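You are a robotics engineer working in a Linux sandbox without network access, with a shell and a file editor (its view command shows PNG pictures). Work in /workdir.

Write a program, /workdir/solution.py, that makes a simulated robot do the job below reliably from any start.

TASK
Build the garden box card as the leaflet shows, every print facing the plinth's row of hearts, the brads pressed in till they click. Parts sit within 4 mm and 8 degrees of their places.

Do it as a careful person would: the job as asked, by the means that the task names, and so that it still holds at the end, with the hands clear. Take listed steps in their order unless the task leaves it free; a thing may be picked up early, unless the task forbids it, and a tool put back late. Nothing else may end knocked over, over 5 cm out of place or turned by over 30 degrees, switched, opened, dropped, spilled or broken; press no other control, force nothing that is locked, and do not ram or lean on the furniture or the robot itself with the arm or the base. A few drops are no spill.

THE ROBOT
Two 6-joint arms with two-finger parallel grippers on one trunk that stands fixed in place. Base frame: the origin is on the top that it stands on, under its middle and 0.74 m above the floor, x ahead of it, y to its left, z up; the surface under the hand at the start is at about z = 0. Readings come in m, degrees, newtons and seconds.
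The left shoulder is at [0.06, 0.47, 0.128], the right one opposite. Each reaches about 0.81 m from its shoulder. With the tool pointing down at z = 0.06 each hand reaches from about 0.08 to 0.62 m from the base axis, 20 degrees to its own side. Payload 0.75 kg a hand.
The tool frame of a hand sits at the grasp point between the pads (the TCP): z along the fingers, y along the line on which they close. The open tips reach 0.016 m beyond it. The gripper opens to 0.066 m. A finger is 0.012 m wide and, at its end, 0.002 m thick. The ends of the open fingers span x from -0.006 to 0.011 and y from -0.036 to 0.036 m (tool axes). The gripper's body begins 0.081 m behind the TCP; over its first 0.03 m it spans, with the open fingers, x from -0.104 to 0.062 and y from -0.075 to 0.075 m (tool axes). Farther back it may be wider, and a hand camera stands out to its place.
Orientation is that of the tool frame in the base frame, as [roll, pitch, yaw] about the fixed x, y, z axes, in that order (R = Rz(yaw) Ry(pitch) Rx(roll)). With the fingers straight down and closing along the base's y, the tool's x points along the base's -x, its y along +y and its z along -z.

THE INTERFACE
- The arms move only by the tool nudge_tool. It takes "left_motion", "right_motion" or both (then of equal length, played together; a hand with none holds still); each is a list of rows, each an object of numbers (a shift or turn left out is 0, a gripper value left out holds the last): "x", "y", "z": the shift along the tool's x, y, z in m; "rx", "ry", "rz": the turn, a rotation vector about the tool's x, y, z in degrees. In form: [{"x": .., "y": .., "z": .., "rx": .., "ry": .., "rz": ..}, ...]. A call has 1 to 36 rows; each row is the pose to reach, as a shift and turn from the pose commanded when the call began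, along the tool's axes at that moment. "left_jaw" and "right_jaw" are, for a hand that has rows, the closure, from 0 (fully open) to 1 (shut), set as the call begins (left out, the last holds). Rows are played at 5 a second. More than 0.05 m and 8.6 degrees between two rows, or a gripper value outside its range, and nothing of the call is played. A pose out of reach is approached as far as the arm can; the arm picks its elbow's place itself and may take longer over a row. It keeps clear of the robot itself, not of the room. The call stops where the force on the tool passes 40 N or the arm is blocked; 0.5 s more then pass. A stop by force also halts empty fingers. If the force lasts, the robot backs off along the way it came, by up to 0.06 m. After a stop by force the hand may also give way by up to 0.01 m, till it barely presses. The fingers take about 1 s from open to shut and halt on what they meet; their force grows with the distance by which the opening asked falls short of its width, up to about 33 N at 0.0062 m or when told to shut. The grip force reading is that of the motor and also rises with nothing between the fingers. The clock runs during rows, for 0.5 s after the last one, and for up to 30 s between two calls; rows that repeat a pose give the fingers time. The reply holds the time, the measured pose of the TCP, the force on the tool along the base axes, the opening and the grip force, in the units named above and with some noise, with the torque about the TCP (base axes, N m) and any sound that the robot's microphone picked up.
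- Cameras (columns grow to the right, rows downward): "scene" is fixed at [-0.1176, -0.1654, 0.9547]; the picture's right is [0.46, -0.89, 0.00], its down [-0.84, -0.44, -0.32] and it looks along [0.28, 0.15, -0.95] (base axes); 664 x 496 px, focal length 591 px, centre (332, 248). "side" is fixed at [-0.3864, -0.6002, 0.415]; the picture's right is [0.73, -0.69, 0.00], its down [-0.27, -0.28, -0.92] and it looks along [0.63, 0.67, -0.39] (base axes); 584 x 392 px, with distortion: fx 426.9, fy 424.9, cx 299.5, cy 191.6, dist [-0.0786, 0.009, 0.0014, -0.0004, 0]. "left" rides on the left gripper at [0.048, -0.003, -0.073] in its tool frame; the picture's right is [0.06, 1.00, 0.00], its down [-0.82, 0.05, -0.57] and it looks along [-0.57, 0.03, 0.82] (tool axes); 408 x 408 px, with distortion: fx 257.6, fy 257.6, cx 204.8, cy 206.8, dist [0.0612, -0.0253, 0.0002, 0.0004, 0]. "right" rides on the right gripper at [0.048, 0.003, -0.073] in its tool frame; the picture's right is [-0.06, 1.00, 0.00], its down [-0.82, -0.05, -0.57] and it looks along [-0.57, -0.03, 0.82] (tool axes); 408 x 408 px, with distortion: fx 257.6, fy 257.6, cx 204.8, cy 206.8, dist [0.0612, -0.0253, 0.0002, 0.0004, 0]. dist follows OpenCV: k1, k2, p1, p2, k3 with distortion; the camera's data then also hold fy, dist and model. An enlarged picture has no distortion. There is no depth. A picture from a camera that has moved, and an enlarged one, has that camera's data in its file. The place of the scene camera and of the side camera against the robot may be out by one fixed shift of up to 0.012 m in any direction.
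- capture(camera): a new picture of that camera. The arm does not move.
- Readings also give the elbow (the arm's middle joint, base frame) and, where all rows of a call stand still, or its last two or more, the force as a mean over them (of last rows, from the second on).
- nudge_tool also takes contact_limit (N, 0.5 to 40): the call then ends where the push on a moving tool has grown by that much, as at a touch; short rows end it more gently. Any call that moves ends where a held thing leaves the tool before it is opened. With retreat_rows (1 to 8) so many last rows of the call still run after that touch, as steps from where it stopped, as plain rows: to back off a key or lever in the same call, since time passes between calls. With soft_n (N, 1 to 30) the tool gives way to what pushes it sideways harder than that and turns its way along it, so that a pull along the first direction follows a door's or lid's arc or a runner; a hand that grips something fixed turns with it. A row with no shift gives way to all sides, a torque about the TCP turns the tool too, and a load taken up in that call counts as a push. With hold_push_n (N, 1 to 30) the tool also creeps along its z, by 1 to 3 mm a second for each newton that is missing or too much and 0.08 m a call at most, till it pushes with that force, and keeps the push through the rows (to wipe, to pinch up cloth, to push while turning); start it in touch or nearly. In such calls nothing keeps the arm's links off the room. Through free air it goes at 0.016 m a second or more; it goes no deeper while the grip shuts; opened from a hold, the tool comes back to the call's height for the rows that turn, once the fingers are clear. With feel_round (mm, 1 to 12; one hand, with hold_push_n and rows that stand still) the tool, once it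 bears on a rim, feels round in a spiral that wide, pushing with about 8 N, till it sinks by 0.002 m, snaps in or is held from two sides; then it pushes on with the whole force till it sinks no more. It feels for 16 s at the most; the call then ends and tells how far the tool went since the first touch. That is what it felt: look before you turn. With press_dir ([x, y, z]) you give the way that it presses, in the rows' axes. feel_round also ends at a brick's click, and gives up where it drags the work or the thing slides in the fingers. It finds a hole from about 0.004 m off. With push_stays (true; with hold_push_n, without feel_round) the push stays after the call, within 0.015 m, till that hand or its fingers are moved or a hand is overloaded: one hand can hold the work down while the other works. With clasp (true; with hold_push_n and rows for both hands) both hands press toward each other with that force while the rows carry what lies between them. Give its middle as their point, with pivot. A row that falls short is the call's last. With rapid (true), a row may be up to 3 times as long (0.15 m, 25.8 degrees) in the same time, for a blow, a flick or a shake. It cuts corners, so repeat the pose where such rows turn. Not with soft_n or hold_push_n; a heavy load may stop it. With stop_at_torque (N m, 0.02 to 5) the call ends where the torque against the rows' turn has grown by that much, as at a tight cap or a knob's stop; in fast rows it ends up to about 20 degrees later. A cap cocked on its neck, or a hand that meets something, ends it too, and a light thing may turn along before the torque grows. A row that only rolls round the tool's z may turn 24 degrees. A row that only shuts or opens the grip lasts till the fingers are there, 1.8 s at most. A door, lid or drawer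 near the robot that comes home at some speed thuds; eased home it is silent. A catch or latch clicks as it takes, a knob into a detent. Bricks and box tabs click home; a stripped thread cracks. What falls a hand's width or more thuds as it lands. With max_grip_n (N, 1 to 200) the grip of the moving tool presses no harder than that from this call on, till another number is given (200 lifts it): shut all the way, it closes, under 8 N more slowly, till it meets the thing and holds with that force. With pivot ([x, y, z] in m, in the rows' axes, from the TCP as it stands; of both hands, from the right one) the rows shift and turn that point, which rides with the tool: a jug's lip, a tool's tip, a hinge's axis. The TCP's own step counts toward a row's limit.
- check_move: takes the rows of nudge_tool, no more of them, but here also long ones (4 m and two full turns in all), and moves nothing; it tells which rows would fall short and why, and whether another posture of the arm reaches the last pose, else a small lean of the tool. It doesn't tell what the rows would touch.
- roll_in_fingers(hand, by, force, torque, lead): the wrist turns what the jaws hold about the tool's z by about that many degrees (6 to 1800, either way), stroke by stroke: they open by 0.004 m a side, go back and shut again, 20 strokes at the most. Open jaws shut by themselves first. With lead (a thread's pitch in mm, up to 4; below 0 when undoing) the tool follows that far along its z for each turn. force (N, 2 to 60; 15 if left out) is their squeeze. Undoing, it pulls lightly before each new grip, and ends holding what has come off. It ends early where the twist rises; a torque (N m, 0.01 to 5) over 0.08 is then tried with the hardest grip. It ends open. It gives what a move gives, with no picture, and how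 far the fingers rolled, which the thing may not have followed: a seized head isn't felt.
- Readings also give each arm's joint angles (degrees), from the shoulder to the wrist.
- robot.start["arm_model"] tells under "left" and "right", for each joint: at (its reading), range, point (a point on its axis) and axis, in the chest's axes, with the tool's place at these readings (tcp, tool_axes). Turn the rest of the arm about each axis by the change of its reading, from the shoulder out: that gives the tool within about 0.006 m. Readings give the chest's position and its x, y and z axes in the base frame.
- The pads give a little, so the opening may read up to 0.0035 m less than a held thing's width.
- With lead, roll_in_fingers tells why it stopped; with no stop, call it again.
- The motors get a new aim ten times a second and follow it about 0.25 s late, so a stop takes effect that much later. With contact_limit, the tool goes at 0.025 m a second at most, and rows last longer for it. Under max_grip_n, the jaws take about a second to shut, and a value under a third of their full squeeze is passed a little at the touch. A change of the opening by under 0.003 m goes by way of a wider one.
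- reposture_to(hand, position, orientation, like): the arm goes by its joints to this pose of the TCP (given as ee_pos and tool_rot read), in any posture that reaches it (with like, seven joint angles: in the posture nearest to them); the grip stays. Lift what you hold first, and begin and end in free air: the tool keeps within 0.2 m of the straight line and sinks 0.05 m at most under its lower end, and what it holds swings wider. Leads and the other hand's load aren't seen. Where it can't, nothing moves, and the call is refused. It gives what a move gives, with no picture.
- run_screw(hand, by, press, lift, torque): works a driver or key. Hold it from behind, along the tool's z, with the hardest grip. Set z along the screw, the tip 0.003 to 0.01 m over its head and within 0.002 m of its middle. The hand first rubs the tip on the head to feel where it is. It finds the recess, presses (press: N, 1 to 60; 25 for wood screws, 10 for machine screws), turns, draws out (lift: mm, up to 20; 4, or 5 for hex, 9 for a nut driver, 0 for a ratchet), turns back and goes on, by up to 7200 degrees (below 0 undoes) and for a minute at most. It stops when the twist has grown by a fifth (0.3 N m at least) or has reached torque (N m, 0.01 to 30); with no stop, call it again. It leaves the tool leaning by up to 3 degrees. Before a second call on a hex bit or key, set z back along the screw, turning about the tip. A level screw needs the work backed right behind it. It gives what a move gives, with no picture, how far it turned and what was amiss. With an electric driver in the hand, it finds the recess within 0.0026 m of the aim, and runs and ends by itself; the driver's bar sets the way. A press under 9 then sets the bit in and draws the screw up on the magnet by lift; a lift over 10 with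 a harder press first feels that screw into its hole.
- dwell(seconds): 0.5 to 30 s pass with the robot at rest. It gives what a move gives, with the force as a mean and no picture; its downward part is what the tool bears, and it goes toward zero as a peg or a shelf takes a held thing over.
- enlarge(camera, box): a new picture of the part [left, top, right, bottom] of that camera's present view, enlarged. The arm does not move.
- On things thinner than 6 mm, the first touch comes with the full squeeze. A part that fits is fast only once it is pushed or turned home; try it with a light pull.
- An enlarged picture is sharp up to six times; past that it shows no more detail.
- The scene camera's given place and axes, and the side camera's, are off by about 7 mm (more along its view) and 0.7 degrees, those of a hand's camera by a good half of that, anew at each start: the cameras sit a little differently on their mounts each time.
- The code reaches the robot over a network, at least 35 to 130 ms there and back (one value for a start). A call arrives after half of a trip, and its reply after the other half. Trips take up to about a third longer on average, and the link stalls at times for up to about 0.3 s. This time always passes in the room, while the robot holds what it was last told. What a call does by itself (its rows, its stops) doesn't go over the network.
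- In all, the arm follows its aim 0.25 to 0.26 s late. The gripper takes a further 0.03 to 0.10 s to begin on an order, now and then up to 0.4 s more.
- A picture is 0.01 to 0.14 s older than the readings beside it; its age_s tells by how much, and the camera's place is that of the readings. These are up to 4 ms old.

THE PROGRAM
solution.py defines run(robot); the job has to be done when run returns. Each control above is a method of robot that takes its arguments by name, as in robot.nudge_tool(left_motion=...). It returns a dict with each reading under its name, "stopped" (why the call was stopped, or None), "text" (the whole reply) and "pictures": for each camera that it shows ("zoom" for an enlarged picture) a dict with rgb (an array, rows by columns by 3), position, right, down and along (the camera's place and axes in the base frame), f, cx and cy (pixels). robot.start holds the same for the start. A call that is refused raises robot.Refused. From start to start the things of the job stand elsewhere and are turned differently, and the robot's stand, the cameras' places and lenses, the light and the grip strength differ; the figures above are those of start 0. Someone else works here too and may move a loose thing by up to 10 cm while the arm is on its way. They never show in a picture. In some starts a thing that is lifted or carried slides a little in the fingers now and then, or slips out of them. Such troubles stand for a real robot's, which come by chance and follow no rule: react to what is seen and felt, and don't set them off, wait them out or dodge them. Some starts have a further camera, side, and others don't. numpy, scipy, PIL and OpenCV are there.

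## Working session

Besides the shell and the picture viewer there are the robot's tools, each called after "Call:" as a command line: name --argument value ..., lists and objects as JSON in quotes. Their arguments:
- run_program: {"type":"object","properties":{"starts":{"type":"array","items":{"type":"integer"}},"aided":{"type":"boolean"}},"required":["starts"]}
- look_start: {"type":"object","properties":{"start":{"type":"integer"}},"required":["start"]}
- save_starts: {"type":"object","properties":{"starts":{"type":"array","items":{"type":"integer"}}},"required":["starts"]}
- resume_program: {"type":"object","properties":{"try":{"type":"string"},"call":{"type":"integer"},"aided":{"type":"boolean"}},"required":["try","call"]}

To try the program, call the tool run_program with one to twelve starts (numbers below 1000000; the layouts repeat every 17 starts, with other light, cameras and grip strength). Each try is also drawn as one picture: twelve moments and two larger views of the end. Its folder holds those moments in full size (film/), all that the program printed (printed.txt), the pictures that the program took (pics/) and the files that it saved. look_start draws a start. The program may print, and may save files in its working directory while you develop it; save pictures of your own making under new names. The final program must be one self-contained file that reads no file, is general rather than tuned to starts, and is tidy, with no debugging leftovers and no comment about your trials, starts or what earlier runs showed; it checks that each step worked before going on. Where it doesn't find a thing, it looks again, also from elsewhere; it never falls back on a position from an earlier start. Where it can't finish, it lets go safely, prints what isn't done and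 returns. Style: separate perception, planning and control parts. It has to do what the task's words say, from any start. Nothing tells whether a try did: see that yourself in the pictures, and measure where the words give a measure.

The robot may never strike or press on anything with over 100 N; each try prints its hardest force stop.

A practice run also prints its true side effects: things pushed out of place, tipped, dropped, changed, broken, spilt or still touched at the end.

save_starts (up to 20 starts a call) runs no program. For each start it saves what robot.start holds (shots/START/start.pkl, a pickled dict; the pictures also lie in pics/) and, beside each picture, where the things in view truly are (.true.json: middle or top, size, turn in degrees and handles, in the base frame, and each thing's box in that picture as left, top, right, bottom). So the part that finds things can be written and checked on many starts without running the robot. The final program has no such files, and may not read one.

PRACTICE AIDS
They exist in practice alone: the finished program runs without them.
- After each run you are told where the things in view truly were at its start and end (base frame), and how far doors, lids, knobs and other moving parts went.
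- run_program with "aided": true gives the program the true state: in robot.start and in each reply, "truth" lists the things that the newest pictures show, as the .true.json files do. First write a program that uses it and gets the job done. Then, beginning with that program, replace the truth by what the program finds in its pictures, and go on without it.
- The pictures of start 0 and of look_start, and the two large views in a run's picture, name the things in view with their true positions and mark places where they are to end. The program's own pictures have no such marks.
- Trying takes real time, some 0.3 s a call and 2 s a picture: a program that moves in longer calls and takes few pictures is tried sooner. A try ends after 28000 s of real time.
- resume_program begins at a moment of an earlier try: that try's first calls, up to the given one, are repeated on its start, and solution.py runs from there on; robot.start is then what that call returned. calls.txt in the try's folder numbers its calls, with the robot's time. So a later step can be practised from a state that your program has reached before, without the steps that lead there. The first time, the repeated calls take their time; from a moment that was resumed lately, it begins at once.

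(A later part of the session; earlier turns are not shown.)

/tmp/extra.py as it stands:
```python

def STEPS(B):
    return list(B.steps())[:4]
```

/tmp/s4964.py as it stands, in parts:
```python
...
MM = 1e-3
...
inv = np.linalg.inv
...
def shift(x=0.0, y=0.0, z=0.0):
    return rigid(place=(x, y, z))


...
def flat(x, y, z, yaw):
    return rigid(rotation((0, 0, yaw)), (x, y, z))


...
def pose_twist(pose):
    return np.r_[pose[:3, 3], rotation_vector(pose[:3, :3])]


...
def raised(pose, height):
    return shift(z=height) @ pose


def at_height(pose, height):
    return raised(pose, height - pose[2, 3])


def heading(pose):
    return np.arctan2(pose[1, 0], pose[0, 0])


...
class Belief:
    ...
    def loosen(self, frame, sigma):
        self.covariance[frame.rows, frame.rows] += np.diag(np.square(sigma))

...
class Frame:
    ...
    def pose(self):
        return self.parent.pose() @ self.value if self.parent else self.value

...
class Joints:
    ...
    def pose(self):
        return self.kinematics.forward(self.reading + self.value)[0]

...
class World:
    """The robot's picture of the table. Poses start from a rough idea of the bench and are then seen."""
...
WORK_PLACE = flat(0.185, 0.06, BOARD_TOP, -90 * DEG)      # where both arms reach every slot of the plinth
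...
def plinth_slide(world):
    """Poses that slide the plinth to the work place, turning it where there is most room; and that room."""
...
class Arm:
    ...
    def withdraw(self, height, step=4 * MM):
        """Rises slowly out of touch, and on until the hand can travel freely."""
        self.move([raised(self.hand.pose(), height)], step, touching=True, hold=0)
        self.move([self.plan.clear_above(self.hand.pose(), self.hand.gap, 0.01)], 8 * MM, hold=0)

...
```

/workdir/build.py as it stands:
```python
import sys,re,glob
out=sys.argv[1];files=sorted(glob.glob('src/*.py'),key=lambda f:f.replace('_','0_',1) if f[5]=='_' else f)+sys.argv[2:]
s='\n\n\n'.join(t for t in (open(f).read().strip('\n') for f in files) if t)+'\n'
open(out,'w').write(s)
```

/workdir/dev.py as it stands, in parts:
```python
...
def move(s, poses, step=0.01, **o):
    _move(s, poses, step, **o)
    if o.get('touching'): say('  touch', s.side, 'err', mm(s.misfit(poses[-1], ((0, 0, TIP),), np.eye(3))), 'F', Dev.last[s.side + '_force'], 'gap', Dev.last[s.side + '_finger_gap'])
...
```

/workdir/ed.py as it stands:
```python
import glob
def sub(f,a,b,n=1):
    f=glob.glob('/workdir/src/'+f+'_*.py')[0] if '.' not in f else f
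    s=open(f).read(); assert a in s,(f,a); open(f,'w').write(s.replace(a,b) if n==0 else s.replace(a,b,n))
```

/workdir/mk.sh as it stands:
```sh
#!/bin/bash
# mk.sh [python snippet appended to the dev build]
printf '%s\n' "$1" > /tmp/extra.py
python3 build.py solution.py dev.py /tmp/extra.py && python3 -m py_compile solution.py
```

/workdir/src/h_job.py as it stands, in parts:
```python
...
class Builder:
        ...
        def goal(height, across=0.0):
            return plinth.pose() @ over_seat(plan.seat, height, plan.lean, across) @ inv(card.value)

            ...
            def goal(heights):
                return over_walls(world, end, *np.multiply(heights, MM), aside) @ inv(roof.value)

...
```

```bash
cd /workdir && cat src/f_plan.py src/f2_grips.py src/f3_brads.py
```

```text
def hull_points(corners, spacing=12 * MM):
    """Points along all short connections of a convex piece's corners."""
    points = [corners]
    for a, b in itertools.combinations(corners, 2):
        if np.isclose(a, b, atol=11 * MM).sum() >= 2 or abs(a[2] - b[2]) > 40 * MM > 2 * norm((a - b)[:2]) - 25 * MM:
            points.append(np.linspace(a, b, int(norm(b - a) / spacing) + 2)[1:-1])
    return np.vstack(points)


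def tool_axes(yaw, tilt=0.0):
    """A tool that points down with its camera side toward `yaw`, and leans that way by `tilt`."""
    return turn(z=yaw) @ turn(x=np.pi) @ turn(y=-tilt)


def at_tips(pose):
    """The tool pose that puts the middle of the fingertips at the given pose."""
    return pose @ shift(x=-3 * MM, z=-TIP)


class Obstacles:
    """Boxes that one arm has to keep away from, and the points of that arm that are tested."""

    def __init__(self, world, hand, gap=None, ignore=(), other_angles=None, alone=False):
        self.hand = hand
        other = next(h for h in world.hands.values() if h is not hand)
        own_load = world.load(hand.tool)
        other_pose = raised(other.pose(other_angles), 10 if alone else 0)
        boxes = [(np.eye(4), (-1, -1, -1), (1, 1, 0)),                          # table
                 (shift(z=0.08) @ turn(y=-16 * DEG), (-0.2, -0.024, 0), (0.022, 0.024, 0.6)),     # leaning post
                 (np.eye(4), (-0.4, -0.1, 0.48), (-0.02, 0.1, 0.8)),            # the head on it
                 (np.eye(4), (-0.036, -0.036, 0), (0.036, 0.036, 0.1))]
        for yaw in (0, 30 * DEG, 60 * DEG):                                     # its foot and the arms' feet
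            boxes.append((turn(z=yaw), (-0.05, -0.014, 0), (0.05, 0.014, 0.04)))
            boxes.append((turn(z=yaw), (-0.014, -0.05, 0), (0.014, 0.05, 0.04)))
        for h in (hand, other):
            x, y, _ = h.kinematics.points[1]
            for yaw in (0, 45 * DEG):
                boxes.append((flat(x, y, 0, yaw), (-0.1, -0.04, 0), (0.1, 0.04, 0.02)))
                boxes.append((flat(x, y, 0, yaw), (-0.04, -0.1, 0), (0.04, 0.1, 0.02)))
            boxes.append((shift(x, y), (-0.06, -0.06, 0), (0.06, 0.06, 0.16)))
            boxes.append((shift(0.37, 0.57 * h.sign), (-0.125, -0.125, 0), (0.125, 0.125, 0.06)))    # a tray
        boxes += [(shift(*spot), np.full(3, -11 * MM), np.full(3, 11 * MM)) for spot in world.spots]
        for thing in world.belief.frames:
            shape = getattr(thing, "shape", None)
            if shape is not None and shape.outline is not None and thing not in own_load and thing not in ignore:
                boxes.append((other_pose @ thing.value if thing.parent is other.tool else thing.pose(), *shape.bounds()))
        boxes += [(other_pose, piece.min(0), piece.max(0)) for piece in hand_hulls(other.gap)]
        into = np.array([inv(pose) for pose, _, _ in boxes])
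        low, high = (np.array([box[k] for box in boxes], float) for k in (1, 2))
        self.turns, self.shifts = into[:, :3, :3].transpose(0, 2, 1), (into[:, :3, 3] - (low + high) / 2)[:, None]
        self.halves = ((high - low) / 2)[:, None]
        self.other_links = self.links(other, other.angles if other_angles is None else other_angles)[1] + 10 * alone
        self.points = np.vstack([hull_points(piece) for piece in hand_hulls(hand.gap if gap is None else gap)]
                                + [apply(thing.value, thing.shape.rows[::4, :3]) for thing in own_load])

    @staticmethod
    def links(hand, angles):
        pose, _, joints = hand.kinematics.forward(angles + hand.joints.value)
        return pose, np.linspace(joints[2], joints[4], 7)

    def distances(self, points):
        outside = abs(points @ self.turns + self.shifts) - self.halves
        return (norm(np.maximum(outside, 0), axis=2) + np.minimum(outside.max(2), 0)).min(0)

    def clearance(self, angles, tips=0.0):
        """The least free distance round the arm; the fingertips may come nearer by `tips`."""
        pose, links = self.links(self.hand, angles)
        points = apply(pose, self.points)
        gaps = self.distances(np.r_[points, links])
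        gaps[:len(points)] += tips * (self.points[:, 2] > -10 * MM)
        to_other = norm(np.r_[points[::4], links][:, None] - self.other_links, axis=2).min(1)
        return min(gaps[:len(points)].min(), gaps[len(points):].min() - 0.04,
                   to_other[:-len(links)].min() - 0.045, to_other[-len(links):].min() - 0.09)


class Planner:
    """Postures, straight paths and free routes of one arm."""

    def __init__(self, world, hand):
        self.world, self.hand = world, hand
        self.random = np.random.default_rng(0)
        self.way_in = []         # postures along the last route, which may also lead back out

    def allowed(self, angles):
        """Within the joint limits, clear of the wrist's dead point, and with the elbow over the bench."""
        limits = self.hand.kinematics.limits
        elbow = self.hand.kinematics.forward(angles)[2][2]
        return (angles > limits[:, 0] + 4 * DEG).all() and (angles < limits[:, 1] - 4 * DEG).all() \
            and angles[2] < 152 * DEG and angles[4] > 12 * DEG and abs(elbow[1]) < 0.61

    def solve(self, pose, near=None):
        hand = self.hand
        near = np.zeros(6) if near is None else near
        angles = hand.kinematics.inverse(pose @ inv(hand.tool.value), near) - hand.joints.value
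        if not self.allowed(angles):
            raise Unreachable("no allowed posture")
        return angles

    def strain(self, angles):
        """How awkward a posture is: nearly stretched, tightly folded, or close to a wrist limit."""
        degrees = np.degrees(angles)
        return (max(0, 65 - degrees[2]) / 12) ** 2 + (max(0, degrees[2] - 135) / 8) ** 2 \
            + (max(0, 30 - degrees[4]) / 10) ** 2 + (max(0, degrees[4] - 105) / 10) ** 2 \
            + (max(0, abs(degrees[3]) - 70) / 30) ** 2 + (max(0, abs(degrees[5]) - 130) / 25) ** 2

    def line(self, poses, step, start=None):
        """Postures along straight lines through the poses, at most `step` apart."""
        path = [self.hand.angles if start is None else start]
        here = self.hand.pose(path[0])
        for goal in poses:
            move = pose_twist(inv(here) @ goal)
            count = int(max(norm(move[:3]) / step, norm(move[3:]) / min(6 * DEG, 15 * step))) + 1
            for k in range(count):
                path.append(self.solve(between(here, goal, (k + 1) / count), path[-1]))
                if abs(path[-1] - path[-2]).max() > 45 * DEG:
                    raise Unreachable("the wrist would have to swing round")
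            here = goal
        return path[1:]

    def spaced(self, a, b):
        ends = [self.hand.pose(angles) for angles in (a, b)]
        count = int(max(norm(ends[0][:3, 3] - ends[1][:3, 3]) / 0.028, abs(b - a).max() / (6 * DEG))) + 1
        return list(np.linspace(a, b, count + 1)[1:])

    def ways_out(self, angles):
        """Postures a little above and behind the given one."""
        pose, found = self.hand.pose(angles), []
        steps = [(0, 0, z) for z in (0.04, 0.09, 0.14, 0.19)] + [(0, y, 0.04) for y in (-0.06, 0.06)] + [(0.04, 0, 0.16)]
        for option in [shift(*step) @ pose for step in steps] + [pose @ shift(z=z) for z in (-0.05, -0.1)]:
            try:
                found.append(self.solve(option, angles))
            except Unreachable:
                pass
        return found

    def clear_above(self, pose, gap, least):
        """The lowest pose straight above the given one from which the hand can travel freely."""
        obstacles, found = Obstacles(self.world, self.hand, gap, alone=True), raised(pose, least)
        for height in np.arange(least, 0.13, 0.01):
            try:
                clearance = obstacles.clearance(self.solve(raised(pose, height)))
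            except Unreachable:
                break
            found = raised(pose, height)
            if clearance > 12 * MM:
                break
        return found

    def route(self, goal, gap, margin=14 * MM):
        """Postures that lead from the present one to the goal without touching anything."""
        start = self.hand.angles
        obstacles = Obstacles(self.world, self.hand, gap)
        ends = [(angles, min(margin, obstacles.clearance(angles) - 1.5 * MM)) for angles in (start, goal)]
        if ends[1][1] < -1 * MM:
            raise Unreachable("something is in the way at the goal")

        def free(angles):
            needed = min([margin] + [least + 0.05 * norm(angles - end) for end, least in ends])
            return obstacles.clearance(angles) >= needed and (self.allowed(angles) or norm(angles - start) < 0.5)

        nodes, known = [start, goal], {}
        for round_ in range(8):
            path = self.shortest(nodes, known, lambda a, b: all(free(q) for q in self.halved(a, b)))
            if path:
                self.way_in = [angles for a, b in zip(path, path[1:]) for angles in self.spaced(a, b)]
                return self.way_in
            if round_ == 0:
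                fresh = self.ways_out(start) + self.ways_out(goal)
            elif round_ == 1:
                fresh = self.way_in[::-1][:24:2]
            else:
                fresh = [start + (goal - start) * self.random.random() + np.radians((0, -8, -8, 0, -8, 0))
                         + self.random.normal(size=6) * np.radians((12, 12, 14, 15, 22, 25)) for _ in range(25)]
            nodes += [angles for angles in fresh if free(angles)]
        raise Unreachable("no free route")

    def halved(self, a, b):
        """Postures between two others, the middle ones first."""
        count = 2 * len(self.spaced(a, b))
        return [a + (b - a) * k / count for k in sorted(range(1, count), key=lambda k: -(k & -k))]

    @staticmethod
    def shortest(nodes, known, connected):
        """The shortest way from the first node to the second; connections are tested only when needed."""
        weighed = np.array(nodes) * (1.5, 1.5, 1.2, 0.5, 0.7, 0.4)
        while True:
            lengths = norm(weighed[:, None] - weighed, axis=2) + 0.05
            for pair, is_open in known.items():
                if not is_open:
                    lengths[pair] = lengths[pair[::-1]] = 0
            previous = dijkstra(lengths, indices=0, return_predecessors=True)[1]
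            if previous[1] < 0:
                return None
            order = [1]
            while order[0] != 0:
                order.insert(0, previous[order[0]])
            for pair in zip(order, order[1:]):
                if pair not in known:
                    known[pair] = connected(nodes[pair[0]], nodes[pair[1]])
                if not known[pair]:
                    break
            else:
                return [nodes[k] for k in order]

    def viewing_pose(self, target, azimuth, elevation, distance, roll=0.0, off_axis=18 * DEG):
        """The tool pose that shows the target beyond the fingertips, from the given direction."""
        aim = tool_axes(azimuth, 90 * DEG - elevation) @ turn(z=roll)
        axes = aim @ turn(y=off_axis)
        return rigid(axes[:3, :3], target - distance * aim[:3, 2] - axes[:3, :3] @ self.hand.camera.value[:3, 3])

    def views(self, target, azimuth, elevation, distance, other_postures=()):
        """Postures that show the target and leave room for the other arm, the best ones first."""
        scenes = [Obstacles(self.world, self.hand, MAX_GAP, other_angles=angles) for angles in (None, *other_postures)]
        used = set()
        for swings, steps_back in (((0, -15, 15, -30, 30), (0, -35, 45)), ((0, -25, 25, -50, 50, -75, 75), (0, 45, 90))):
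            options = []
            for turned, lifted, farther, roll in itertools.product(swings, (0, 10, -8, 22), steps_back,
                                                                   (0, 45, -45, 90, -90)):
                try:
                    angles = self.solve(self.viewing_pose(target, azimuth + turned * DEG, elevation + lifted * DEG,
                                                          distance + farther * MM, roll * DEG))
                except Unreachable:
                    continue
                cost = (turned / 15) ** 2 + (lifted / 10) ** 2 + (farther / 40) ** 2 + abs(roll) / 60
                options.append((cost + 0.5 * self.strain(angles), (turned, lifted), angles))
            for _, direction, angles in sorted(options, key=lambda option: option[0]):
                if direction not in used and all(obstacles.clearance(angles) > 20 * MM for obstacles in scenes):
                    used.add(direction)
                    yield angles




def edge_points(things):
    return np.vstack([apply(thing.pose(), thing.shape.rows[:, :3]) for thing in things] + [-UP])


def finger_room(tool, gap, points):
    """The least distance between the fingers and the given points."""
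    points = apply(inv(tool), points)
    back = (TIP - points[:, 2]) / MM
    near, far, _, outer = finger_section(gap, np.clip(back, 0, 86))
    x, y = points[:, 0] / MM, abs(points[:, 1]) / MM
    outside = np.c_[np.maximum(x - near, far - x), y - outer, -back]
    return (norm(np.maximum(outside, 0), axis=1) + np.minimum(outside.max(1), 0)).min() * MM


def card_grips(card):
    """Tool poses in a card's frame that pinch its upper edge, each with a cost."""
    spots = [0] if card.tab < 20 else [0, -8, 8] if card.top(0) > 110 * MM else range(-56, 57, 8)
    for x in spots:
        if abs(x) * MM < card.outline[:, 0].max() - 7 * MM:
            top = card.top(x * MM)
            for depth, tilt, yaw in itertools.product((13, 9), (0, 10, 20, 30, 40, -10), (0, np.pi)):
                tips = shift(x * MM, 0, max(top - depth * MM, 7 * MM)) @ tool_axes(yaw, tilt * DEG)
                yield (x / 40) ** 2 + (tilt / 30) ** 2 + (13 - depth) / 4, turn(x=-90 * DEG) @ at_tips(tips)


def over_seat(seat_pose, height, lean, across=0.0):
    """A card above its seat, leaning forward about the lower edge of its tab."""
    return seat_pose @ shift(0, height - TAB_DEPTH, across) @ turn(x=lean) @ shift(y=TAB_DEPTH)


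class CardPlan:
    """How one arm takes a card and seats it.

    The fingers are thicker than the gaps between the rows. A low card in front of tall ones is
    therefore leant forward and let go `early`, with its tab only part of the way in.
    """

    OPEN, RELEASED = 12 * MM, 6 * MM     # the fingers' opening round the card before and after
    ENDINGS = ((0, 0), (4 * MM, 2 * DEG), (6 * MM, 3.5 * DEG), (8 * MM, 5 * DEG))

    def __init__(self, planner, card):
        world, plinth = planner.world, planner.world.plinth.pose()
        seats = [PLINTH_SEATS[card.name]]
        if card.name.endswith("wall"):
            seats.append(seats[0] @ turn(y=np.pi))
        left_behind, built = (edge_points(t for t in world.load(board) if t is not card)
                              for board in (card.parent, world.plinth))
        options = []
        for (cost, grip), seat_pose in itertools.product(card_grips(card.shape), seats):
            source, goal = card.pose() @ grip, plinth @ seat_pose @ grip
            try:
                postures = [planner.solve(pose) for pose in (source, raised(source, 0.03), goal, raised(goal, 0.04))]
            except Unreachable:
                continue
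            cost += sum(map(planner.strain, postures)) / 4
            cost += max(0, 4 - finger_room(source, self.OPEN, left_behind) / MM) ** 2
            for early, lean in self.ENDINGS:
                room = finger_room(plinth @ over_seat(seat_pose, early, lean) @ grip, self.RELEASED, built)
                options.append((cost + early / MM + 3 * max(0, 2 - room / MM), grip, seat_pose, early, lean, postures))
        nearby = world.with_load(card.parent) + world.with_load(world.plinth)
        obstacles = Obstacles(world, planner.hand, self.OPEN, nearby, alone=True)
        for _, self.grip, self.seat, self.early, self.lean, postures in sorted(options, key=lambda option: option[0]):
            if min(map(obstacles.clearance, postures)) > 5 * MM:
                return
        raise Unreachable("no grip on the " + card.name + " suits both its place and its seat")


def floor_gap(pose, world, discs):
    """How far the plinth at the given pose is from the other things on the table."""
    rim = apply(pose, np.pad(np.r_[world.plinth.shape.outline, along_outline(world.plinth.shape.outline, 0.01)[0]], ((0, 0), (0, 1))))
    gaps = [norm(rim[:, :2], axis=1).min() - 0.052, -apply(inv(world.easel.pose()), rim)[:, 1].max() - 3 * MM]
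    for frame, points in [(rack, rim) for rack in world.racks.values()] + [(None, discs)] * (len(discs) > 0):
        shape = (frame or world.plinth).shape
        outside = abs(apply(inv(frame.pose() if frame else pose), points)[:, :2]) - shape.outline.max(0)
        distance = (norm(np.maximum(outside, 0), axis=1) + np.minimum(outside.max(1), 0)).min()
        gaps.append(distance - (0 if frame else 12 * MM))
    return min(gaps)


def plinth_slide(world):
    """Poses that slide the plinth to the work place, turning it where there is most room; and that room."""
    goal, discs = WORK_PLACE, np.reshape(world.spots, (-1, 3))
    start = flat(*world.plinth.pose()[:2, 3], BOARD_TOP, heading(world.plinth.pose()))
    swing = wrap(heading(goal) - heading(start))
    allowance = max(0.0, 6 * MM - floor_gap(start, world, discs))
    best = (-np.inf, 0.0, [])
    for x, y in itertools.product(np.arange(0.15, 0.221, 0.01), np.arange(0.0, 0.091, 0.01)):
        turning = [flat(x, y, BOARD_TOP, heading(start) + swing * part) for part in np.linspace(0, 1, 19)]
        room = min([floor_gap(between(start, turning[0], 0.5), world, discs) + allowance]
                   + [floor_gap(pose, world, discs) for pose in turning + [between(turning[-1], goal, 0.5), goal]])
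        way = norm(start[:2, 3] - (x, y)) + norm(goal[:2, 3] - (x, y))
        best = max(best, (min(room, 12 * MM) - 0.03 * way, room, turning[::3] + [goal]), key=lambda item: item[0])
    return best[2], best[1]
def roof_grip(planner):
    """Which way round the roof is taken (0 or pi), and the tool's pose on it for holding it across its middle."""
    world, options = planner.world, []
    roof, goal = world.roof, world.plinth.pose() @ ROOF_ON_WALLS
    goals = [goal, raised(goal, 0.04)] + [raised(goal, 0.02) @ shift(x=6 * MM * k) @ turn(y=4.5 * DEG * k) for k in (1, -1)]
    obstacles = Obstacles(world, planner.hand, MAX_GAP, world.with_load(roof), alone=True)
    room = roof.pose()[2, 3] - world.level_at(roof.pose()[:3, 3])
    for swing, yaw, tilt in itertools.product((0, np.pi)[:1 if roof.parent is world.plinth else 2], (0, np.pi),
                                              np.radians(range(-20, 31, 5))):
        source, depth = roof.pose() @ turn(z=swing), min(6.5 * MM, room - (0.5 + 5 * abs(np.sin(tilt))) * MM)
        grip = shift(z=-depth) @ at_tips(tool_axes(yaw, tilt))
        try:
            postures = [planner.solve(pose @ grip) for pose in [source, raised(source, 0.04)] + goals]
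        except Unreachable:
            continue
        if depth > 1.5 * MM and min(obstacles.clearance(angles, 5 * MM) for angles in postures) > 3 * MM:
            options.append((np.mean([planner.strain(q) for q in postures]) + (tilt / (30 * DEG)) ** 2, swing, grip))
    if not options:
        raise Unreachable("no grip on the roof suits both its place and its seat")
    return min(options, key=lambda option: option[0])[1:]


def wall_tabs(world):
    """Where the tabs on top of the two walls are, in the plinth's frame."""
    return np.array([apply(world.cards[name].value, (0, 114 * MM, 0)) for name in WALLS])


def over_walls(world, end, height, other_height, aside=0.0):
    """The roof's pose with the slot at one end over its wall's tab, and its ends at these heights above home."""
    tabs = wall_tabs(world)
    span = tabs[1] - tabs[0]
    axes = turn(z=np.arctan2(span[1], span[0])) @ turn(y=(other_height - height) / (2 * ROOF_SLOTS[end, 0]))
    place = shift(tabs[end, 0] + aside, tabs[end, 1], height) @ ROOF_ON_WALLS
    return world.plinth.pose() @ place @ axes @ shift(*-ROOF_SLOTS[end])


def brad_grip(angle):
    """The tool's pose in a brad's frame, leaning from its axis by `angle` degrees about the closing line.

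    The fingertips stay above the head's underside, and above the table however the brad rests.
    """
    beyond, height = (np.interp(abs(angle), (0, 30, 45, 60, 90, 135, 180), values) * MM
                      for values in ((0, 1.5, 2, 2.5, 4.5, 2, 0), (1.8, 3.9, 4.8, 5.5, 4, 4.5, 7)))
    return shift(-np.sign(angle) * beyond, 0, height) @ at_tips(tool_axes(0, angle * DEG))


def cheapest(options, further):
    """The best of (cost, option) pairs once `further(option)` is added, which is asked only where it can matter."""
    best = np.inf, None
    for cost, option in sorted(options, key=lambda pair: pair[0]):
        if cost + 0.5 > best[0]:
            break
        best = min(best, (cost + further(option), option), key=lambda pair: pair[0])
    return best


class BradPlan:
    """Which arm takes a loose brad, with what grip, and where it brings it.

    `seat` is the brad's pose in the roof. If no grip suits both the way it rests and one of the
    holes, `seat` is None, and the brad is first set down at `rest`, where it is easier to take.
    """

    OPEN, RELEASED = 31 * MM, 25 * MM
    STEEPEST = 55        # degrees between hand and brad with which it can still be put into the roof

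    def __init__(self, planners, brad, holes):
        self.world, self.holes, self.seats = planners[0].world, holes, {}
        self.obstacles = {planner: Obstacles(self.world, planner.hand, self.OPEN, [brad], alone=True)
                          for planner in planners}
        self.seat = self.rest = None
        pick = self.direct(brad.pose())[1]
        if pick:
            self.seat = self.best_seat(*pick[:2])[1]
        else:
            pick, self.rest = self.indirect(brad.pose())
        planner, self.angle, self.source = pick
        self.side, self.grip = planner.hand.side, brad_grip(self.angle)

    def cost(self, planner, angle, pose):
        """How awkward it is to come down on a brad at this pose with that grip."""
        try:
            postures = [planner.solve(raised(pose @ brad_grip(angle), height)) for height in (0, 0.035)]
        except Unreachable:
            return np.inf
        room = min(self.obstacles[planner].clearance(angles, 6 * MM) for angles in postures) / MM
        return np.inf if room < 3 else np.mean([planner.strain(angles) for angles in postures]) + max(0, 7 - room) / 2

    @staticmethod
    def turned(pose):
        """The brad's pose, turned about its axis so that its y is level, with its lean in degrees."""
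        axis = pose[:3, 2]
        yaws = np.arange(24) * 15 * DEG if abs(axis[2]) > 0.95 else np.arctan2(axis[1], axis[0]) + np.array([0, np.pi])
        for yaw in yaws:
            lean = np.arctan2(axis[0] * np.cos(yaw) + axis[1] * np.sin(yaw), axis[2])
            yield flat(*pose[:3, 3], yaw) @ turn(y=lean), 5 * round(lean / DEG / 5)

    def picks(self, pose):
        """The ways of taking a brad, as (planner, grip angle, the brad's pose for that grip) with a cost."""
        return [((tilt / 40) ** 2, (planner, (tilt - lean + 180) % 360 - 180, source)) for planner, (source, lean), tilt
                in itertools.product(self.obstacles, self.turned(pose), (-45, -35, -20, -10, 0, 10, 20, 35, 45))]

    def best_seat(self, planner, angle):
        if (planner, angle) not in self.seats:
            seats = [(0, flat(x, 0, 0, spin * DEG)) for x in self.holes for spin in range(0, 360, 20)]
            self.seats[planner, angle] = cheapest(
                seats, lambda seat: self.cost(planner, angle, self.world.roof.pose() @ seat))
        return self.seats[planner, angle]

    def direct(self, pose):
        def further(pick):
            cost = self.cost(*pick)
            return cost if cost == np.inf else cost + self.best_seat(*pick[:2])[0]

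        return cheapest([(cost + (pick[1] / 35) ** 2, pick) for cost, pick in self.picks(pose)
                         if self.holes and abs(pick[1]) <= self.STEEPEST], further)

    def indirect(self, pose):
        rated = sorted(((cost + self.cost(*pick), pick) for cost, pick in self.picks(pose)), key=lambda pair: -pair[0])
        picks = {pick[:2]: (cost, pick) for cost, pick in rated if cost < np.inf}.values()
        options = []
        for (x, y, level), (penalty, lean), yaw, (cost, pick) in itertools.product(
                self.free_places(), ((0, 0), (0.5, 44), (0.5, -44), (3, 90), (3, -90), (4, 100), (4, -100)),
                np.arange(12) * 30 * DEG, picks):
            tilt = (pick[1] + lean + 180) % 360 - 180
            if abs(tilt) <= 46:
                way = norm(pose[:2, 3] - (x, y))
                options.append((cost + penalty + (tilt / 40) ** 2 + 2 * way, (pick, (x, y, level, lean * DEG, yaw))))

        def further(option):
            pick, rest = option[0], brad_at_rest(*option[1])
            cost = self.cost(*pick[:2], rest)
            onward = cost < np.inf and self.holes and abs(rest[2, 2]) < 0.95
            return cost + min(self.direct(rest)[0] / 2, 4) if onward else cost

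        best = cheapest(options, further)[1]
        if best is None:
            raise Unreachable("a brad lies where it cannot be taken")
        return best[0], brad_at_rest(*best[1])

    def free_places(self):
        """Level places away from the plinth that have room for a brad, as x, y and height."""
        world = self.world
        around = 24 * MM * np.array([(1, 1, 0), (1, -1, 0), (-1, 1, 0), (-1, -1, 0)])
        for place in block(np.arange(0.05, 0.36, 0.05), np.arange(-0.36, 0.3, 0.045), [0]):
            levels = [world.level_at(corner) for corner in place + around]
            props = abs(apply(inv(world.racks["right"].pose() @ ROOF_ON_RACK), place)[:2]) < (0.07, 0.05)
            if np.ptp(levels) < 2 * MM and norm(place[:2] - WORK_PLACE[:2, 3]) > WORK_RADIUS + 0.02 and not props.all() \
                    and all(norm(place[:2] - spot[:2]) > 0.045 for spot in world.spots):
                yield place[0], place[1], levels[0]
```

```bash
cd /workdir && for s in 5 7 3 20 1 2; do echo "## $s"; grep -n "== turning" runs/018_start$s/log.txt; awk '/== turning/{p=1} p' runs/018_start$s/log.txt | grep -E "settle|touch|gap|STOP" | head -6 | cut -c1-140; done
```

```text
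## 5
31:  31 == turning the plinth sim 65 real 95
  43   settle left 7 [-0.5 0.2 3.7] -> [-0.2 0.3 -1.3]
  44   touch left err [-0.3 -0.5 1.7] F [0.0, -0.7, 1.6] gap 0.0422
  45   gap left [0.0] [0.0] 21.5
    arm.move([rocked(0, 0, gap)], 3 * MM, gap=gap + 3.5 * MM, touching=True, hold=3)
    return start @ shift(0, sign * gap / 2, TIP - first * MM) @ turn(x=sign * (second - first) * MM / opening) \
## 7
28:  32 == turning the plinth sim 74 real 94
  39   settle left 2 [-2.6 0.6 7.5] -> [0.3 0.1 -0.4]
  40   touch left err [0.8 -0.0 0.7] F [0.1, 1.3, 2.1] gap 0.042
  41 STOPPED stopped in row 4 (left hand): the held thing left the tool; the commanded pose is now the measured one
  43   touch left err [-1.0 3.0 -2.4] F [-0.3, 0.1, -3.5] gap 0.0
  50   settle left 1 [-1.1 0.2 4.9] -> [-1.3 -0.0 0.4]
  51   touch left err [0.6 0.2 -0.2] F [-0.3, 1.8, 0.1] gap 0.042
## 3
31:  31 == turning the plinth sim 67 real 91
  37   settle left 1 [0.4 -1.2 5.5] -> [-1.3 0.4 -0.2]
  38   touch left err [-1.1 0.2 0.4] F [0.2, 0.9, 2.1] gap 0.0418
  40   gap left [0.0] [40.7] 32.6
  41   touch left err [-3.9 -2.6 -0.4] F [0.5, -7.4, 1.0] gap 0.0407
  42   touch left err [0.2 0.3 -0.0] F [0.2, 0.8, -0.4] gap 0.0422
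  43   touch left err [-1.5 -2.5 2.2] F [-1.4, 3.9, 0.5] gap 0.0437
## 20
28:  31 == turning the plinth sim 65 real 83
  41   settle left 5 [-1.1 2.9 0.7] -> [1.0 0.4 -0.9]
  42   touch left err [-0.4 0.0 0.1] F [0.9, -1.3, 2.6] gap 0.0419
  44   gap left [0.0] [40.6] 31.6
  45   touch left err [-1.8 -0.3 -0.9] F [0.9, -4.8, -3.6] gap 0.0406
  46   touch left err [0.2 0.1 0.1] F [0.0, -0.6, -3.2] gap 0.0419
  47   touch left err [-1.4 -1.5 -0.0] F [-1.9, 4.0, 1.2] gap 0.0437
## 1
31:  31 == turning the plinth sim 66 real 99
  37   settle left 1 [0.8 2.9 2.2] -> [0.6 0.1 0.0]
  38   touch left err [0.7 0.2 0.7] F [0.4, -1.0, 1.1] gap 0.042
  40   gap left [0.0] [40.7] 32.1
  42   touch left err [2.2 -1.7 -0.4] F [2.6, -7.2, -0.5] gap 0.0407
  43   touch left err [0.1 0.5 -0.2] F [-0.7, 1.6, -1.5] gap 0.0421
  44   touch left err [-1.3 -1.0 -0.3] F [-2.3, 3.9, 0.9] gap 0.0435
## 2
31:  32 == turning the plinth sim 76 real 102
  39   settle left 2 [-0.6 1.6 4.1] -> [1.6 -0.4 0.5]
  40   touch left err [0.2 0.2 -1.0] F [0.5, -0.3, 2.2] gap 0.0419
  42   gap left [0.0] [40.8] 30.8
  43   touch left err [4.3 3.4 0.0] F [0.1, 5.8, 1.1] gap 0.0408
  44   touch left err [-0.3 -0.5 0.0] F [0.5, -2.8, -0.6] gap 0.0421
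  45   touch left err [-1.5 -0.1 -0.3] F [-1.6, 1.5, -0.3] gap 0.0447
```

```bash
cd /workdir && cat > /tmp/e.py <<'EOF'
from ed import sub
sub('h','shift(0, -11 * MM, -2.6 * MM)','shift(0, -11 * MM, -3 * MM)')
sub('h','''        for _ in range(4):
            error = pose_twist(inv(WORK_PLACE) @ plinth.pose())''','''        for _ in range(6):
            error = pose_twist(inv(WORK_PLACE) @ plinth.pose())''')
sub('h','poses = plinth_slide(world)[0]','poses = plinth_slide(world)')
sub('h','''            arm.move([plinth.pose() @ grip], 1.5 * MM, touching=True)
            if abs(arm.set_gap(0) - 39 * MM) < 4 * MM:
                grip = inv(plinth.pose()) @ arm.hand.pose()
                arm.move([at_height(pose, plinth.pose()[2, 3]) @ grip for pose in poses], 5 * MM, touching=True, hold=2)
                reached = arm.hand.pose() @ inv(grip)
                plinth.value = flat(*reached[:2, 3], plinth.pose()[2, 3], heading(reached))
            self.lever_out(arm)
''','''            arm.sink(plinth.pose() @ grip, 0.5 * MM)
            if abs(arm.set_gap(0) - 39 * MM) < 4 * MM:
                self.drag_plinth(arm, poses)
            if arm.hand.gap > 35 * MM:
                self.lever_out(arm)
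            else:
                arm.withdraw(15 * MM)
                world.belief.loosen(plinth, World.SLID * 4)
''')
sub('h','''    def lever_out(self, arm):''','''    def drag_plinth(self, arm, poses):
        plinth = self.world.plinth
        grip, level = inv(plinth.pose()) @ arm.hand.pose(), plinth.pose()[2, 3]
        try:
            arm.move([at_height(pose, level) @ grip for pose in poses], 5 * MM, touching=True, hold=2)
        except Interrupted:
            pass
        reached = arm.hand.pose() @ inv(grip)
        plinth.value = flat(*reached[:2, 3], level, heading(reached))

    def lever_out(self, arm):''')
sub('g','''    def set_gap(self''','''    def sink(self, goal, tolerance):
        """Goes down to a pose against light resistance, pushing on while the hand stays too high."""
        extra = 0.0
        for _ in range(3):
            self.move([raised(goal, -extra)], 1.5 * MM, touching=True)
            high = self.hand.pose()[2, 3] - goal[2, 3]
            if high < tolerance:
                return
            extra += min(high, 2 * MM) * 0.7

    def set_gap(self''')
sub('f2','''turning it where there is most room; and that room."""''','''turning it where there is most room."""''')
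sub('f2','best = (-np.inf, 0.0, [])','best = (-np.inf, [])')
sub('f2','- 0.03 * way, room, turning[::3]','- 0.03 * way, turning[::3]')
sub('f2','return best[2], best[1]','return best[1]')
EOF
PYTHONPATH=. python3 /tmp/e.py && grep -n plinth_slide *.py | grep -v solution; ./mk.sh ""
```

```text
e2.py:36:sub('f2','''def plinth_slide(world, goal, discs):
e2.py:38:''','''def plinth_slide(world):
```

Call:
run_program --starts '[1,2,3,5,6]' --aided true

```text
start 1: the program ran to its end; ended at 1045 s after 689 calls; force stops 0; side effects: none; picture: runs/019_start1/film.png
truly, at the start (base frame, m): slotted plinth middle [0.2, 0.042, 0.009], turned 38.0 degrees; sky panel middle [0.159, 0.256, 0.065], turned -86.0 degrees; tree cut-out middle [0.248, -0.257, 0.057], turned -87.0 degrees; cloud cut-out middle [0.251, -0.326, 0.058], turned -87.0 degrees; sun cut-out middle [0.245, -0.187, 0.062], turned -87.0 degrees; hill strip middle [0.118, 0.253, 0.038], turned -86.0 degrees; pink flower cut-out middle [0.195, -0.285, 0.041], turned -87.0 degrees; orange flower cut-out middle [0.198, -0.337, 0.044], turned -87.0 degrees; butterfly cut-out middle [0.193, -0.233, 0.047], turned -87.0 degrees; red flower cut-out middle [0.19, -0.181, 0.039], turned -87.0 degrees; meadow strip middle [0.076, 0.25, 0.028], turned -86.0 degrees; hello banner middle [0.034, 0.247, 0.022], turned -86.0 degrees; dotted side wall middle [0.202, 0.259, 0.071], turned -86.0 degrees; dotted side wall middle [0.244, 0.262, 0.071], turned -86.0 degrees; roof strip middle [0.108, -0.263, 0.03], turned -87.0 degrees; pink brad middle [0.25, -0.413, 0.009], turned -30.0 degrees
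truly, at the end (base frame, m): slotted plinth middle [0.189, 0.058, 0.009], turned -89.0 degrees; sky panel middle [0.246, 0.059, 0.063], turned -89.0 degrees; tree cut-out middle [0.221, 0.103, 0.055], turned -90.0 degrees; cloud cut-out middle [0.222, 0.058, 0.056], turned -89.0 degrees; sun cut-out middle [0.224, 0.015, 0.06], turned -89.0 degrees; hill strip middle [0.2, 0.059, 0.036], turned -89.0 degrees; pink flower cut-out middle [0.177, 0.109, 0.039], turned -90.0 degrees; orange flower cut-out middle [0.178, 0.076, 0.042], turned -88.0 degrees; butterfly cut-out middle [0.178, 0.042, 0.045], turned -90.0 degrees; red flower cut-out middle [0.178, 0.008, 0.037], turned -90.0 degrees; meadow strip middle [0.156, 0.058, 0.026], turned -89.0 degrees; hello banner middle [0.134, 0.058, 0.02], turned -90.0 degrees; dotted side wall middle [0.189, 0.133, 0.069], turned -179.0 degrees; dotted side wall middle [0.19, -0.016, 0.069], turned -179.0 degrees; roof strip middle [0.189, 0.059, 0.128], turned -90.0 degrees; pink brad middle [0.189, 0.059, 0.131], turned 120.0 degrees
end 689 1045 1288

start 2: the program ran to its end; ended at 988 s after 616 calls; force stops 0; side effects: wd brad1 is still touched; picture: runs/019_start2/film.png
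truly, at the start (base frame, m): slotted plinth middle [0.202, 0.071, 0.009], turned -27.0 degrees; sky panel middle [0.169, 0.311, 0.065], turned -86.0 degrees; tree cut-out middle [0.254, -0.205, 0.057], turned -90.0 degrees; cloud cut-out middle [0.254, -0.275, 0.058], turned -90.0 degrees; sun cut-out middle [0.254, -0.135, 0.062], turned -90.0 degrees; hill strip middle [0.129, 0.308, 0.038], turned -86.0 degrees; pink flower cut-out middle [0.2, -0.231, 0.041], turned -90.0 degrees; orange flower cut-out middle [0.2, -0.283, 0.044], turned -90.0 degrees; butterfly cut-out middle [0.2, -0.179, 0.047], turned -90.0 degrees; red flower cut-out middle [0.2, -0.127, 0.039], turned -90.0 degrees; meadow strip middle [0.087, 0.305, 0.028], turned -86.0 degrees; hello banner middle [0.045, 0.302, 0.022], turned -86.0 degrees; dotted side wall middle [0.212, 0.314, 0.071], turned -86.0 degrees; dotted side wall middle [0.254, 0.317, 0.071], turned -86.0 degrees; roof strip middle [0.114, -0.205, 0.03], turned -90.0 degrees; pink brad middle [0.082, -0.068, 0.009], turned 167.0 degrees
truly, at the end (base frame, m): slotted plinth middle [0.186, 0.058, 0.009], turned -89.0 degrees; sky panel middle [0.241, 0.059, 0.063], turned -90.0 degrees; tree cut-out middle [0.219, 0.103, 0.055], turned -89.0 degrees; cloud cut-out middle [0.219, 0.059, 0.056], turned -89.0 degrees; sun cut-out middle [0.22, 0.015, 0.06], turned -89.0 degrees; hill strip middle [0.197, 0.058, 0.036], turned -89.0 degrees; pink flower cut-out middle [0.175, 0.109, 0.039], turned -89.0 degrees; orange flower cut-out middle [0.175, 0.075, 0.042], turned -89.0 degrees; butterfly cut-out middle [0.175, 0.042, 0.045], turned -89.0 degrees; red flower cut-out middle [0.176, 0.007, 0.037], turned -89.0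 degrees; meadow strip middle [0.153, 0.058, 0.026], turned -90.0 degrees; hello banner middle [0.131, 0.058, 0.02], turned -90.0 degrees; dotted side wall middle [0.185, 0.133, 0.069], turned -179.0 degrees; dotted side wall middle [0.187, -0.015, 0.069], turned -179.0 degrees; roof strip middle [0.186, 0.059, 0.128], turned -89.0 degrees; pink brad middle [0.185, 0.104, 0.131], turned 137.0 degrees
FAILED brad 2 Trouble('the brad 2 cannot be seen from any side')
end 616 988 1214

start 3: the program ran to its end; ended at 797 s after 552 calls; force stops 0; side effects: none; picture: runs/019_start3/film.png
truly, at the start (base frame, m): slotted plinth middle [0.173, 0.005, 0.009], turned -13.0 degrees; sky panel middle [0.17, 0.265, 0.065], turned -90.0 degrees; tree cut-out middle [0.25, -0.266, 0.057], turned -88.0 degrees; cloud cut-out middle [0.252, -0.335, 0.058], turned -88.0 degrees; sun cut-out middle [0.247, -0.196, 0.062], turned -88.0 degrees; hill strip middle [0.129, 0.265, 0.038], turned -90.0 degrees; pink flower cut-out middle [0.197, -0.294, 0.041], turned -88.0 degrees; orange flower cut-out middle [0.199, -0.346, 0.044], turned -88.0 degrees; butterfly cut-out middle [0.195, -0.242, 0.047], turned -88.0 degrees; red flower cut-out middle [0.193, -0.19, 0.039], turned -88.0 degrees; meadow strip middle [0.087, 0.265, 0.028], turned -90.0 degrees; hello banner middle [0.045, 0.265, 0.022], turned -90.0 degrees; dotted side wall middle [0.213, 0.265, 0.071], turned -90.0 degrees; dotted side wall middle [0.255, 0.265, 0.071], turned -90.0 degrees; roof strip middle [0.11, -0.271, 0.03], turned -88.0 degrees; pink brad middle [0.09, -0.119, 0.009], turned 135.0 degrees
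truly, at the end (base frame, m): slotted plinth middle [0.19, 0.058, 0.009], turned -91.0 degrees; sky panel middle [0.247, 0.056, 0.063], turned -91.0 degrees; tree cut-out middle [0.224, 0.101, 0.055], turned -92.0 degrees; cloud cut-out middle [0.223, 0.057, 0.056], turned -91.0 degrees; sun cut-out middle [0.221, 0.013, 0.06], turned -91.0 degrees; hill strip middle [0.2, 0.057, 0.036], turned -91.0 degrees; pink flower cut-out middle [0.18, 0.109, 0.039], turned -91.0 degrees; orange flower cut-out middle [0.179, 0.075, 0.042], turned -90.0 degrees; butterfly cut-out middle [0.178, 0.041, 0.045], turned -91.0 degrees; red flower cut-out middle [0.178, 0.007, 0.037], turned -91.0 degrees; meadow strip middle [0.157, 0.058, 0.026], turned -91.0 degrees; hello banner middle [0.135, 0.059, 0.02], turned -91.0 degrees; dotted side wall middle [0.191, 0.132, 0.069], turned 179.0 degrees; dotted side wall middle [0.255, 0.265, 0.071], turned -90.0 degrees; roof strip middle [0.11, -0.271, 0.03], turned -88.0 degrees; pink brad middle [0.09, -0.119, 0.009], turned 135.0 degrees
FAILED left wall Trouble('the left wall does not sit right')
end 552 797 1031

start 5: the program ran to its end; ended at 421 s after 300 calls; force stops 0; side effects: wd pink is still touched; picture: runs/019_start5/film.png
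truly, at the start (base frame, m): slotted plinth middle [0.149, 0.048, 0.009], turned -74.0 degrees; sky panel middle [0.17, 0.265, 0.065], turned -90.0 degrees; tree cut-out middle [0.244, -0.263, 0.057], turned -89.0 degrees; cloud cut-out middle [0.245, -0.333, 0.058], turned -89.0 degrees; sun cut-out middle [0.243, -0.193, 0.062], turned -89.0 degrees; hill strip middle [0.129, 0.265, 0.038], turned -90.0 degrees; pink flower cut-out middle [0.191, -0.29, 0.041], turned -89.0 degrees; orange flower cut-out middle [0.191, -0.342, 0.044], turned -89.0 degrees; butterfly cut-out middle [0.19, -0.238, 0.047], turned -89.0 degrees; red flower cut-out middle [0.189, -0.186, 0.039], turned -89.0 degrees; meadow strip middle [0.087, 0.265, 0.028], turned -90.0 degrees; hello banner middle [0.045, 0.265, 0.022], turned -90.0 degrees; dotted side wall middle [0.213, 0.265, 0.071], turned -90.0 degrees; dotted side wall middle [0.255, 0.265, 0.071], turned -90.0 degrees; roof strip middle [0.104, -0.265, 0.03], turned -89.0 degrees; pink brad middle [0.298, -0.195, 0.009], turned -168.0 degrees
truly, at the end (base frame, m): slotted plinth middle [0.181, 0.058, 0.009], turned -90.0 degrees; sky panel middle [0.236, 0.059, 0.063], turned -90.0 degrees; tree cut-out middle [0.214, 0.103, 0.055], turned -90.0 degrees; cloud cut-out middle [0.214, 0.058, 0.056], turned -90.0 degrees; sun cut-out middle [0.214, 0.015, 0.06], turned -90.0 degrees; hill strip middle [0.192, 0.058, 0.036], turned -90.0 degrees; pink flower cut-out middle [0.17, 0.11, 0.06], turned -89.0 degrees; orange flower cut-out middle [0.191, -0.343, 0.044], turned -89.0 degrees; butterfly cut-out middle [0.19, -0.239, 0.047], turned -89.0 degrees; red flower cut-out middle [0.189, -0.187, 0.039], turned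 -89.0 degrees; meadow strip middle [0.087, 0.265, 0.028], turned -90.0 degrees; hello banner middle [0.045, 0.265, 0.022], turned -90.0 degrees; dotted side wall middle [0.213, 0.265, 0.071], turned -90.0 degrees; dotted side wall middle [0.255, 0.265, 0.071], turned -90.0 degrees; roof strip middle [0.104, -0.266, 0.03], turned -89.0 degrees; pink brad middle [0.298, -0.195, 0.009], turned -168.0 degrees
FAILED pink flower Trouble('the pink flower does not go into its slot')
end 300 421 565

start 6: the program ran to its end; ended at 935 s after 584 calls; force stops 5, the hardest at 48 N; side effects: none; picture: runs/019_start6/film.png
truly, at the start (base frame, m): slotted plinth middle [0.169, 0.024, 0.009], turned -72.0 degrees; sky panel middle [0.17, 0.259, 0.065], turned -89.0 degrees; tree cut-out middle [0.25, -0.256, 0.057], turned -85.0 degrees; cloud cut-out middle [0.256, -0.326, 0.058], turned -85.0 degrees; sun cut-out middle [0.244, -0.186, 0.062], turned -85.0 degrees; hill strip middle [0.13, 0.258, 0.038], turned -89.0 degrees; pink flower cut-out middle [0.198, -0.286, 0.041], turned -85.0 degrees; orange flower cut-out middle [0.203, -0.338, 0.044], turned -85.0 degrees; butterfly cut-out middle [0.194, -0.234, 0.047], turned -85.0 degrees; red flower cut-out middle [0.19, -0.182, 0.039], turned -85.0 degrees; meadow strip middle [0.088, 0.257, 0.028], turned -89.0 degrees; hello banner middle [0.046, 0.257, 0.022], turned -89.0 degrees; dotted side wall middle [0.214, 0.259, 0.071], turned -89.0 degrees; dotted side wall middle [0.256, 0.26, 0.071], turned -89.0 degrees; roof strip middle [0.111, -0.267, 0.03], turned -85.0 degrees; pink brad middle [0.293, -0.293, 0.009], turned -11.0 degrees
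truly, at the end (base frame, m): slotted plinth middle [0.189, 0.057, 0.009], turned -89.0 degrees; sky panel middle [0.244, 0.057, 0.063], turned -89.0 degrees; tree cut-out middle [0.221, 0.101, 0.055], turned -89.0 degrees; cloud cut-out middle [0.222, 0.057, 0.056], turned -89.0 degrees; sun cut-out middle [0.222, 0.013, 0.06], turned -89.0 degrees; hill strip middle [0.199, 0.057, 0.036], turned -89.0 degrees; pink flower cut-out middle [0.177, 0.108, 0.039], turned -88.0 degrees; butterfly cut-out middle [0.178, 0.04, 0.045], turned -90.0 degrees; red flower cut-out middle [0.178, 0.006, 0.037], turned -89.0 degrees; meadow strip middle [0.156, 0.056, 0.026], turned -90.0 degrees; hello banner middle [0.134, 0.056, 0.02], turned -90.0 degrees; dotted side wall middle [0.188, 0.13, 0.069], turned -180.0 degrees; dotted side wall middle [0.19, -0.018, 0.069], turned -179.0 degrees; roof strip middle [0.189, 0.056, 0.128], turned 91.0 degrees; pink brad middle [0.293, -0.293, 0.009], turned -11.0 degrees; pink brad middle [0.314, -0.209, 0.009], turned -118.0 degrees
FAILED brad 1 Lost('the brad 1 is not where it was')
end 584 935 1122
```

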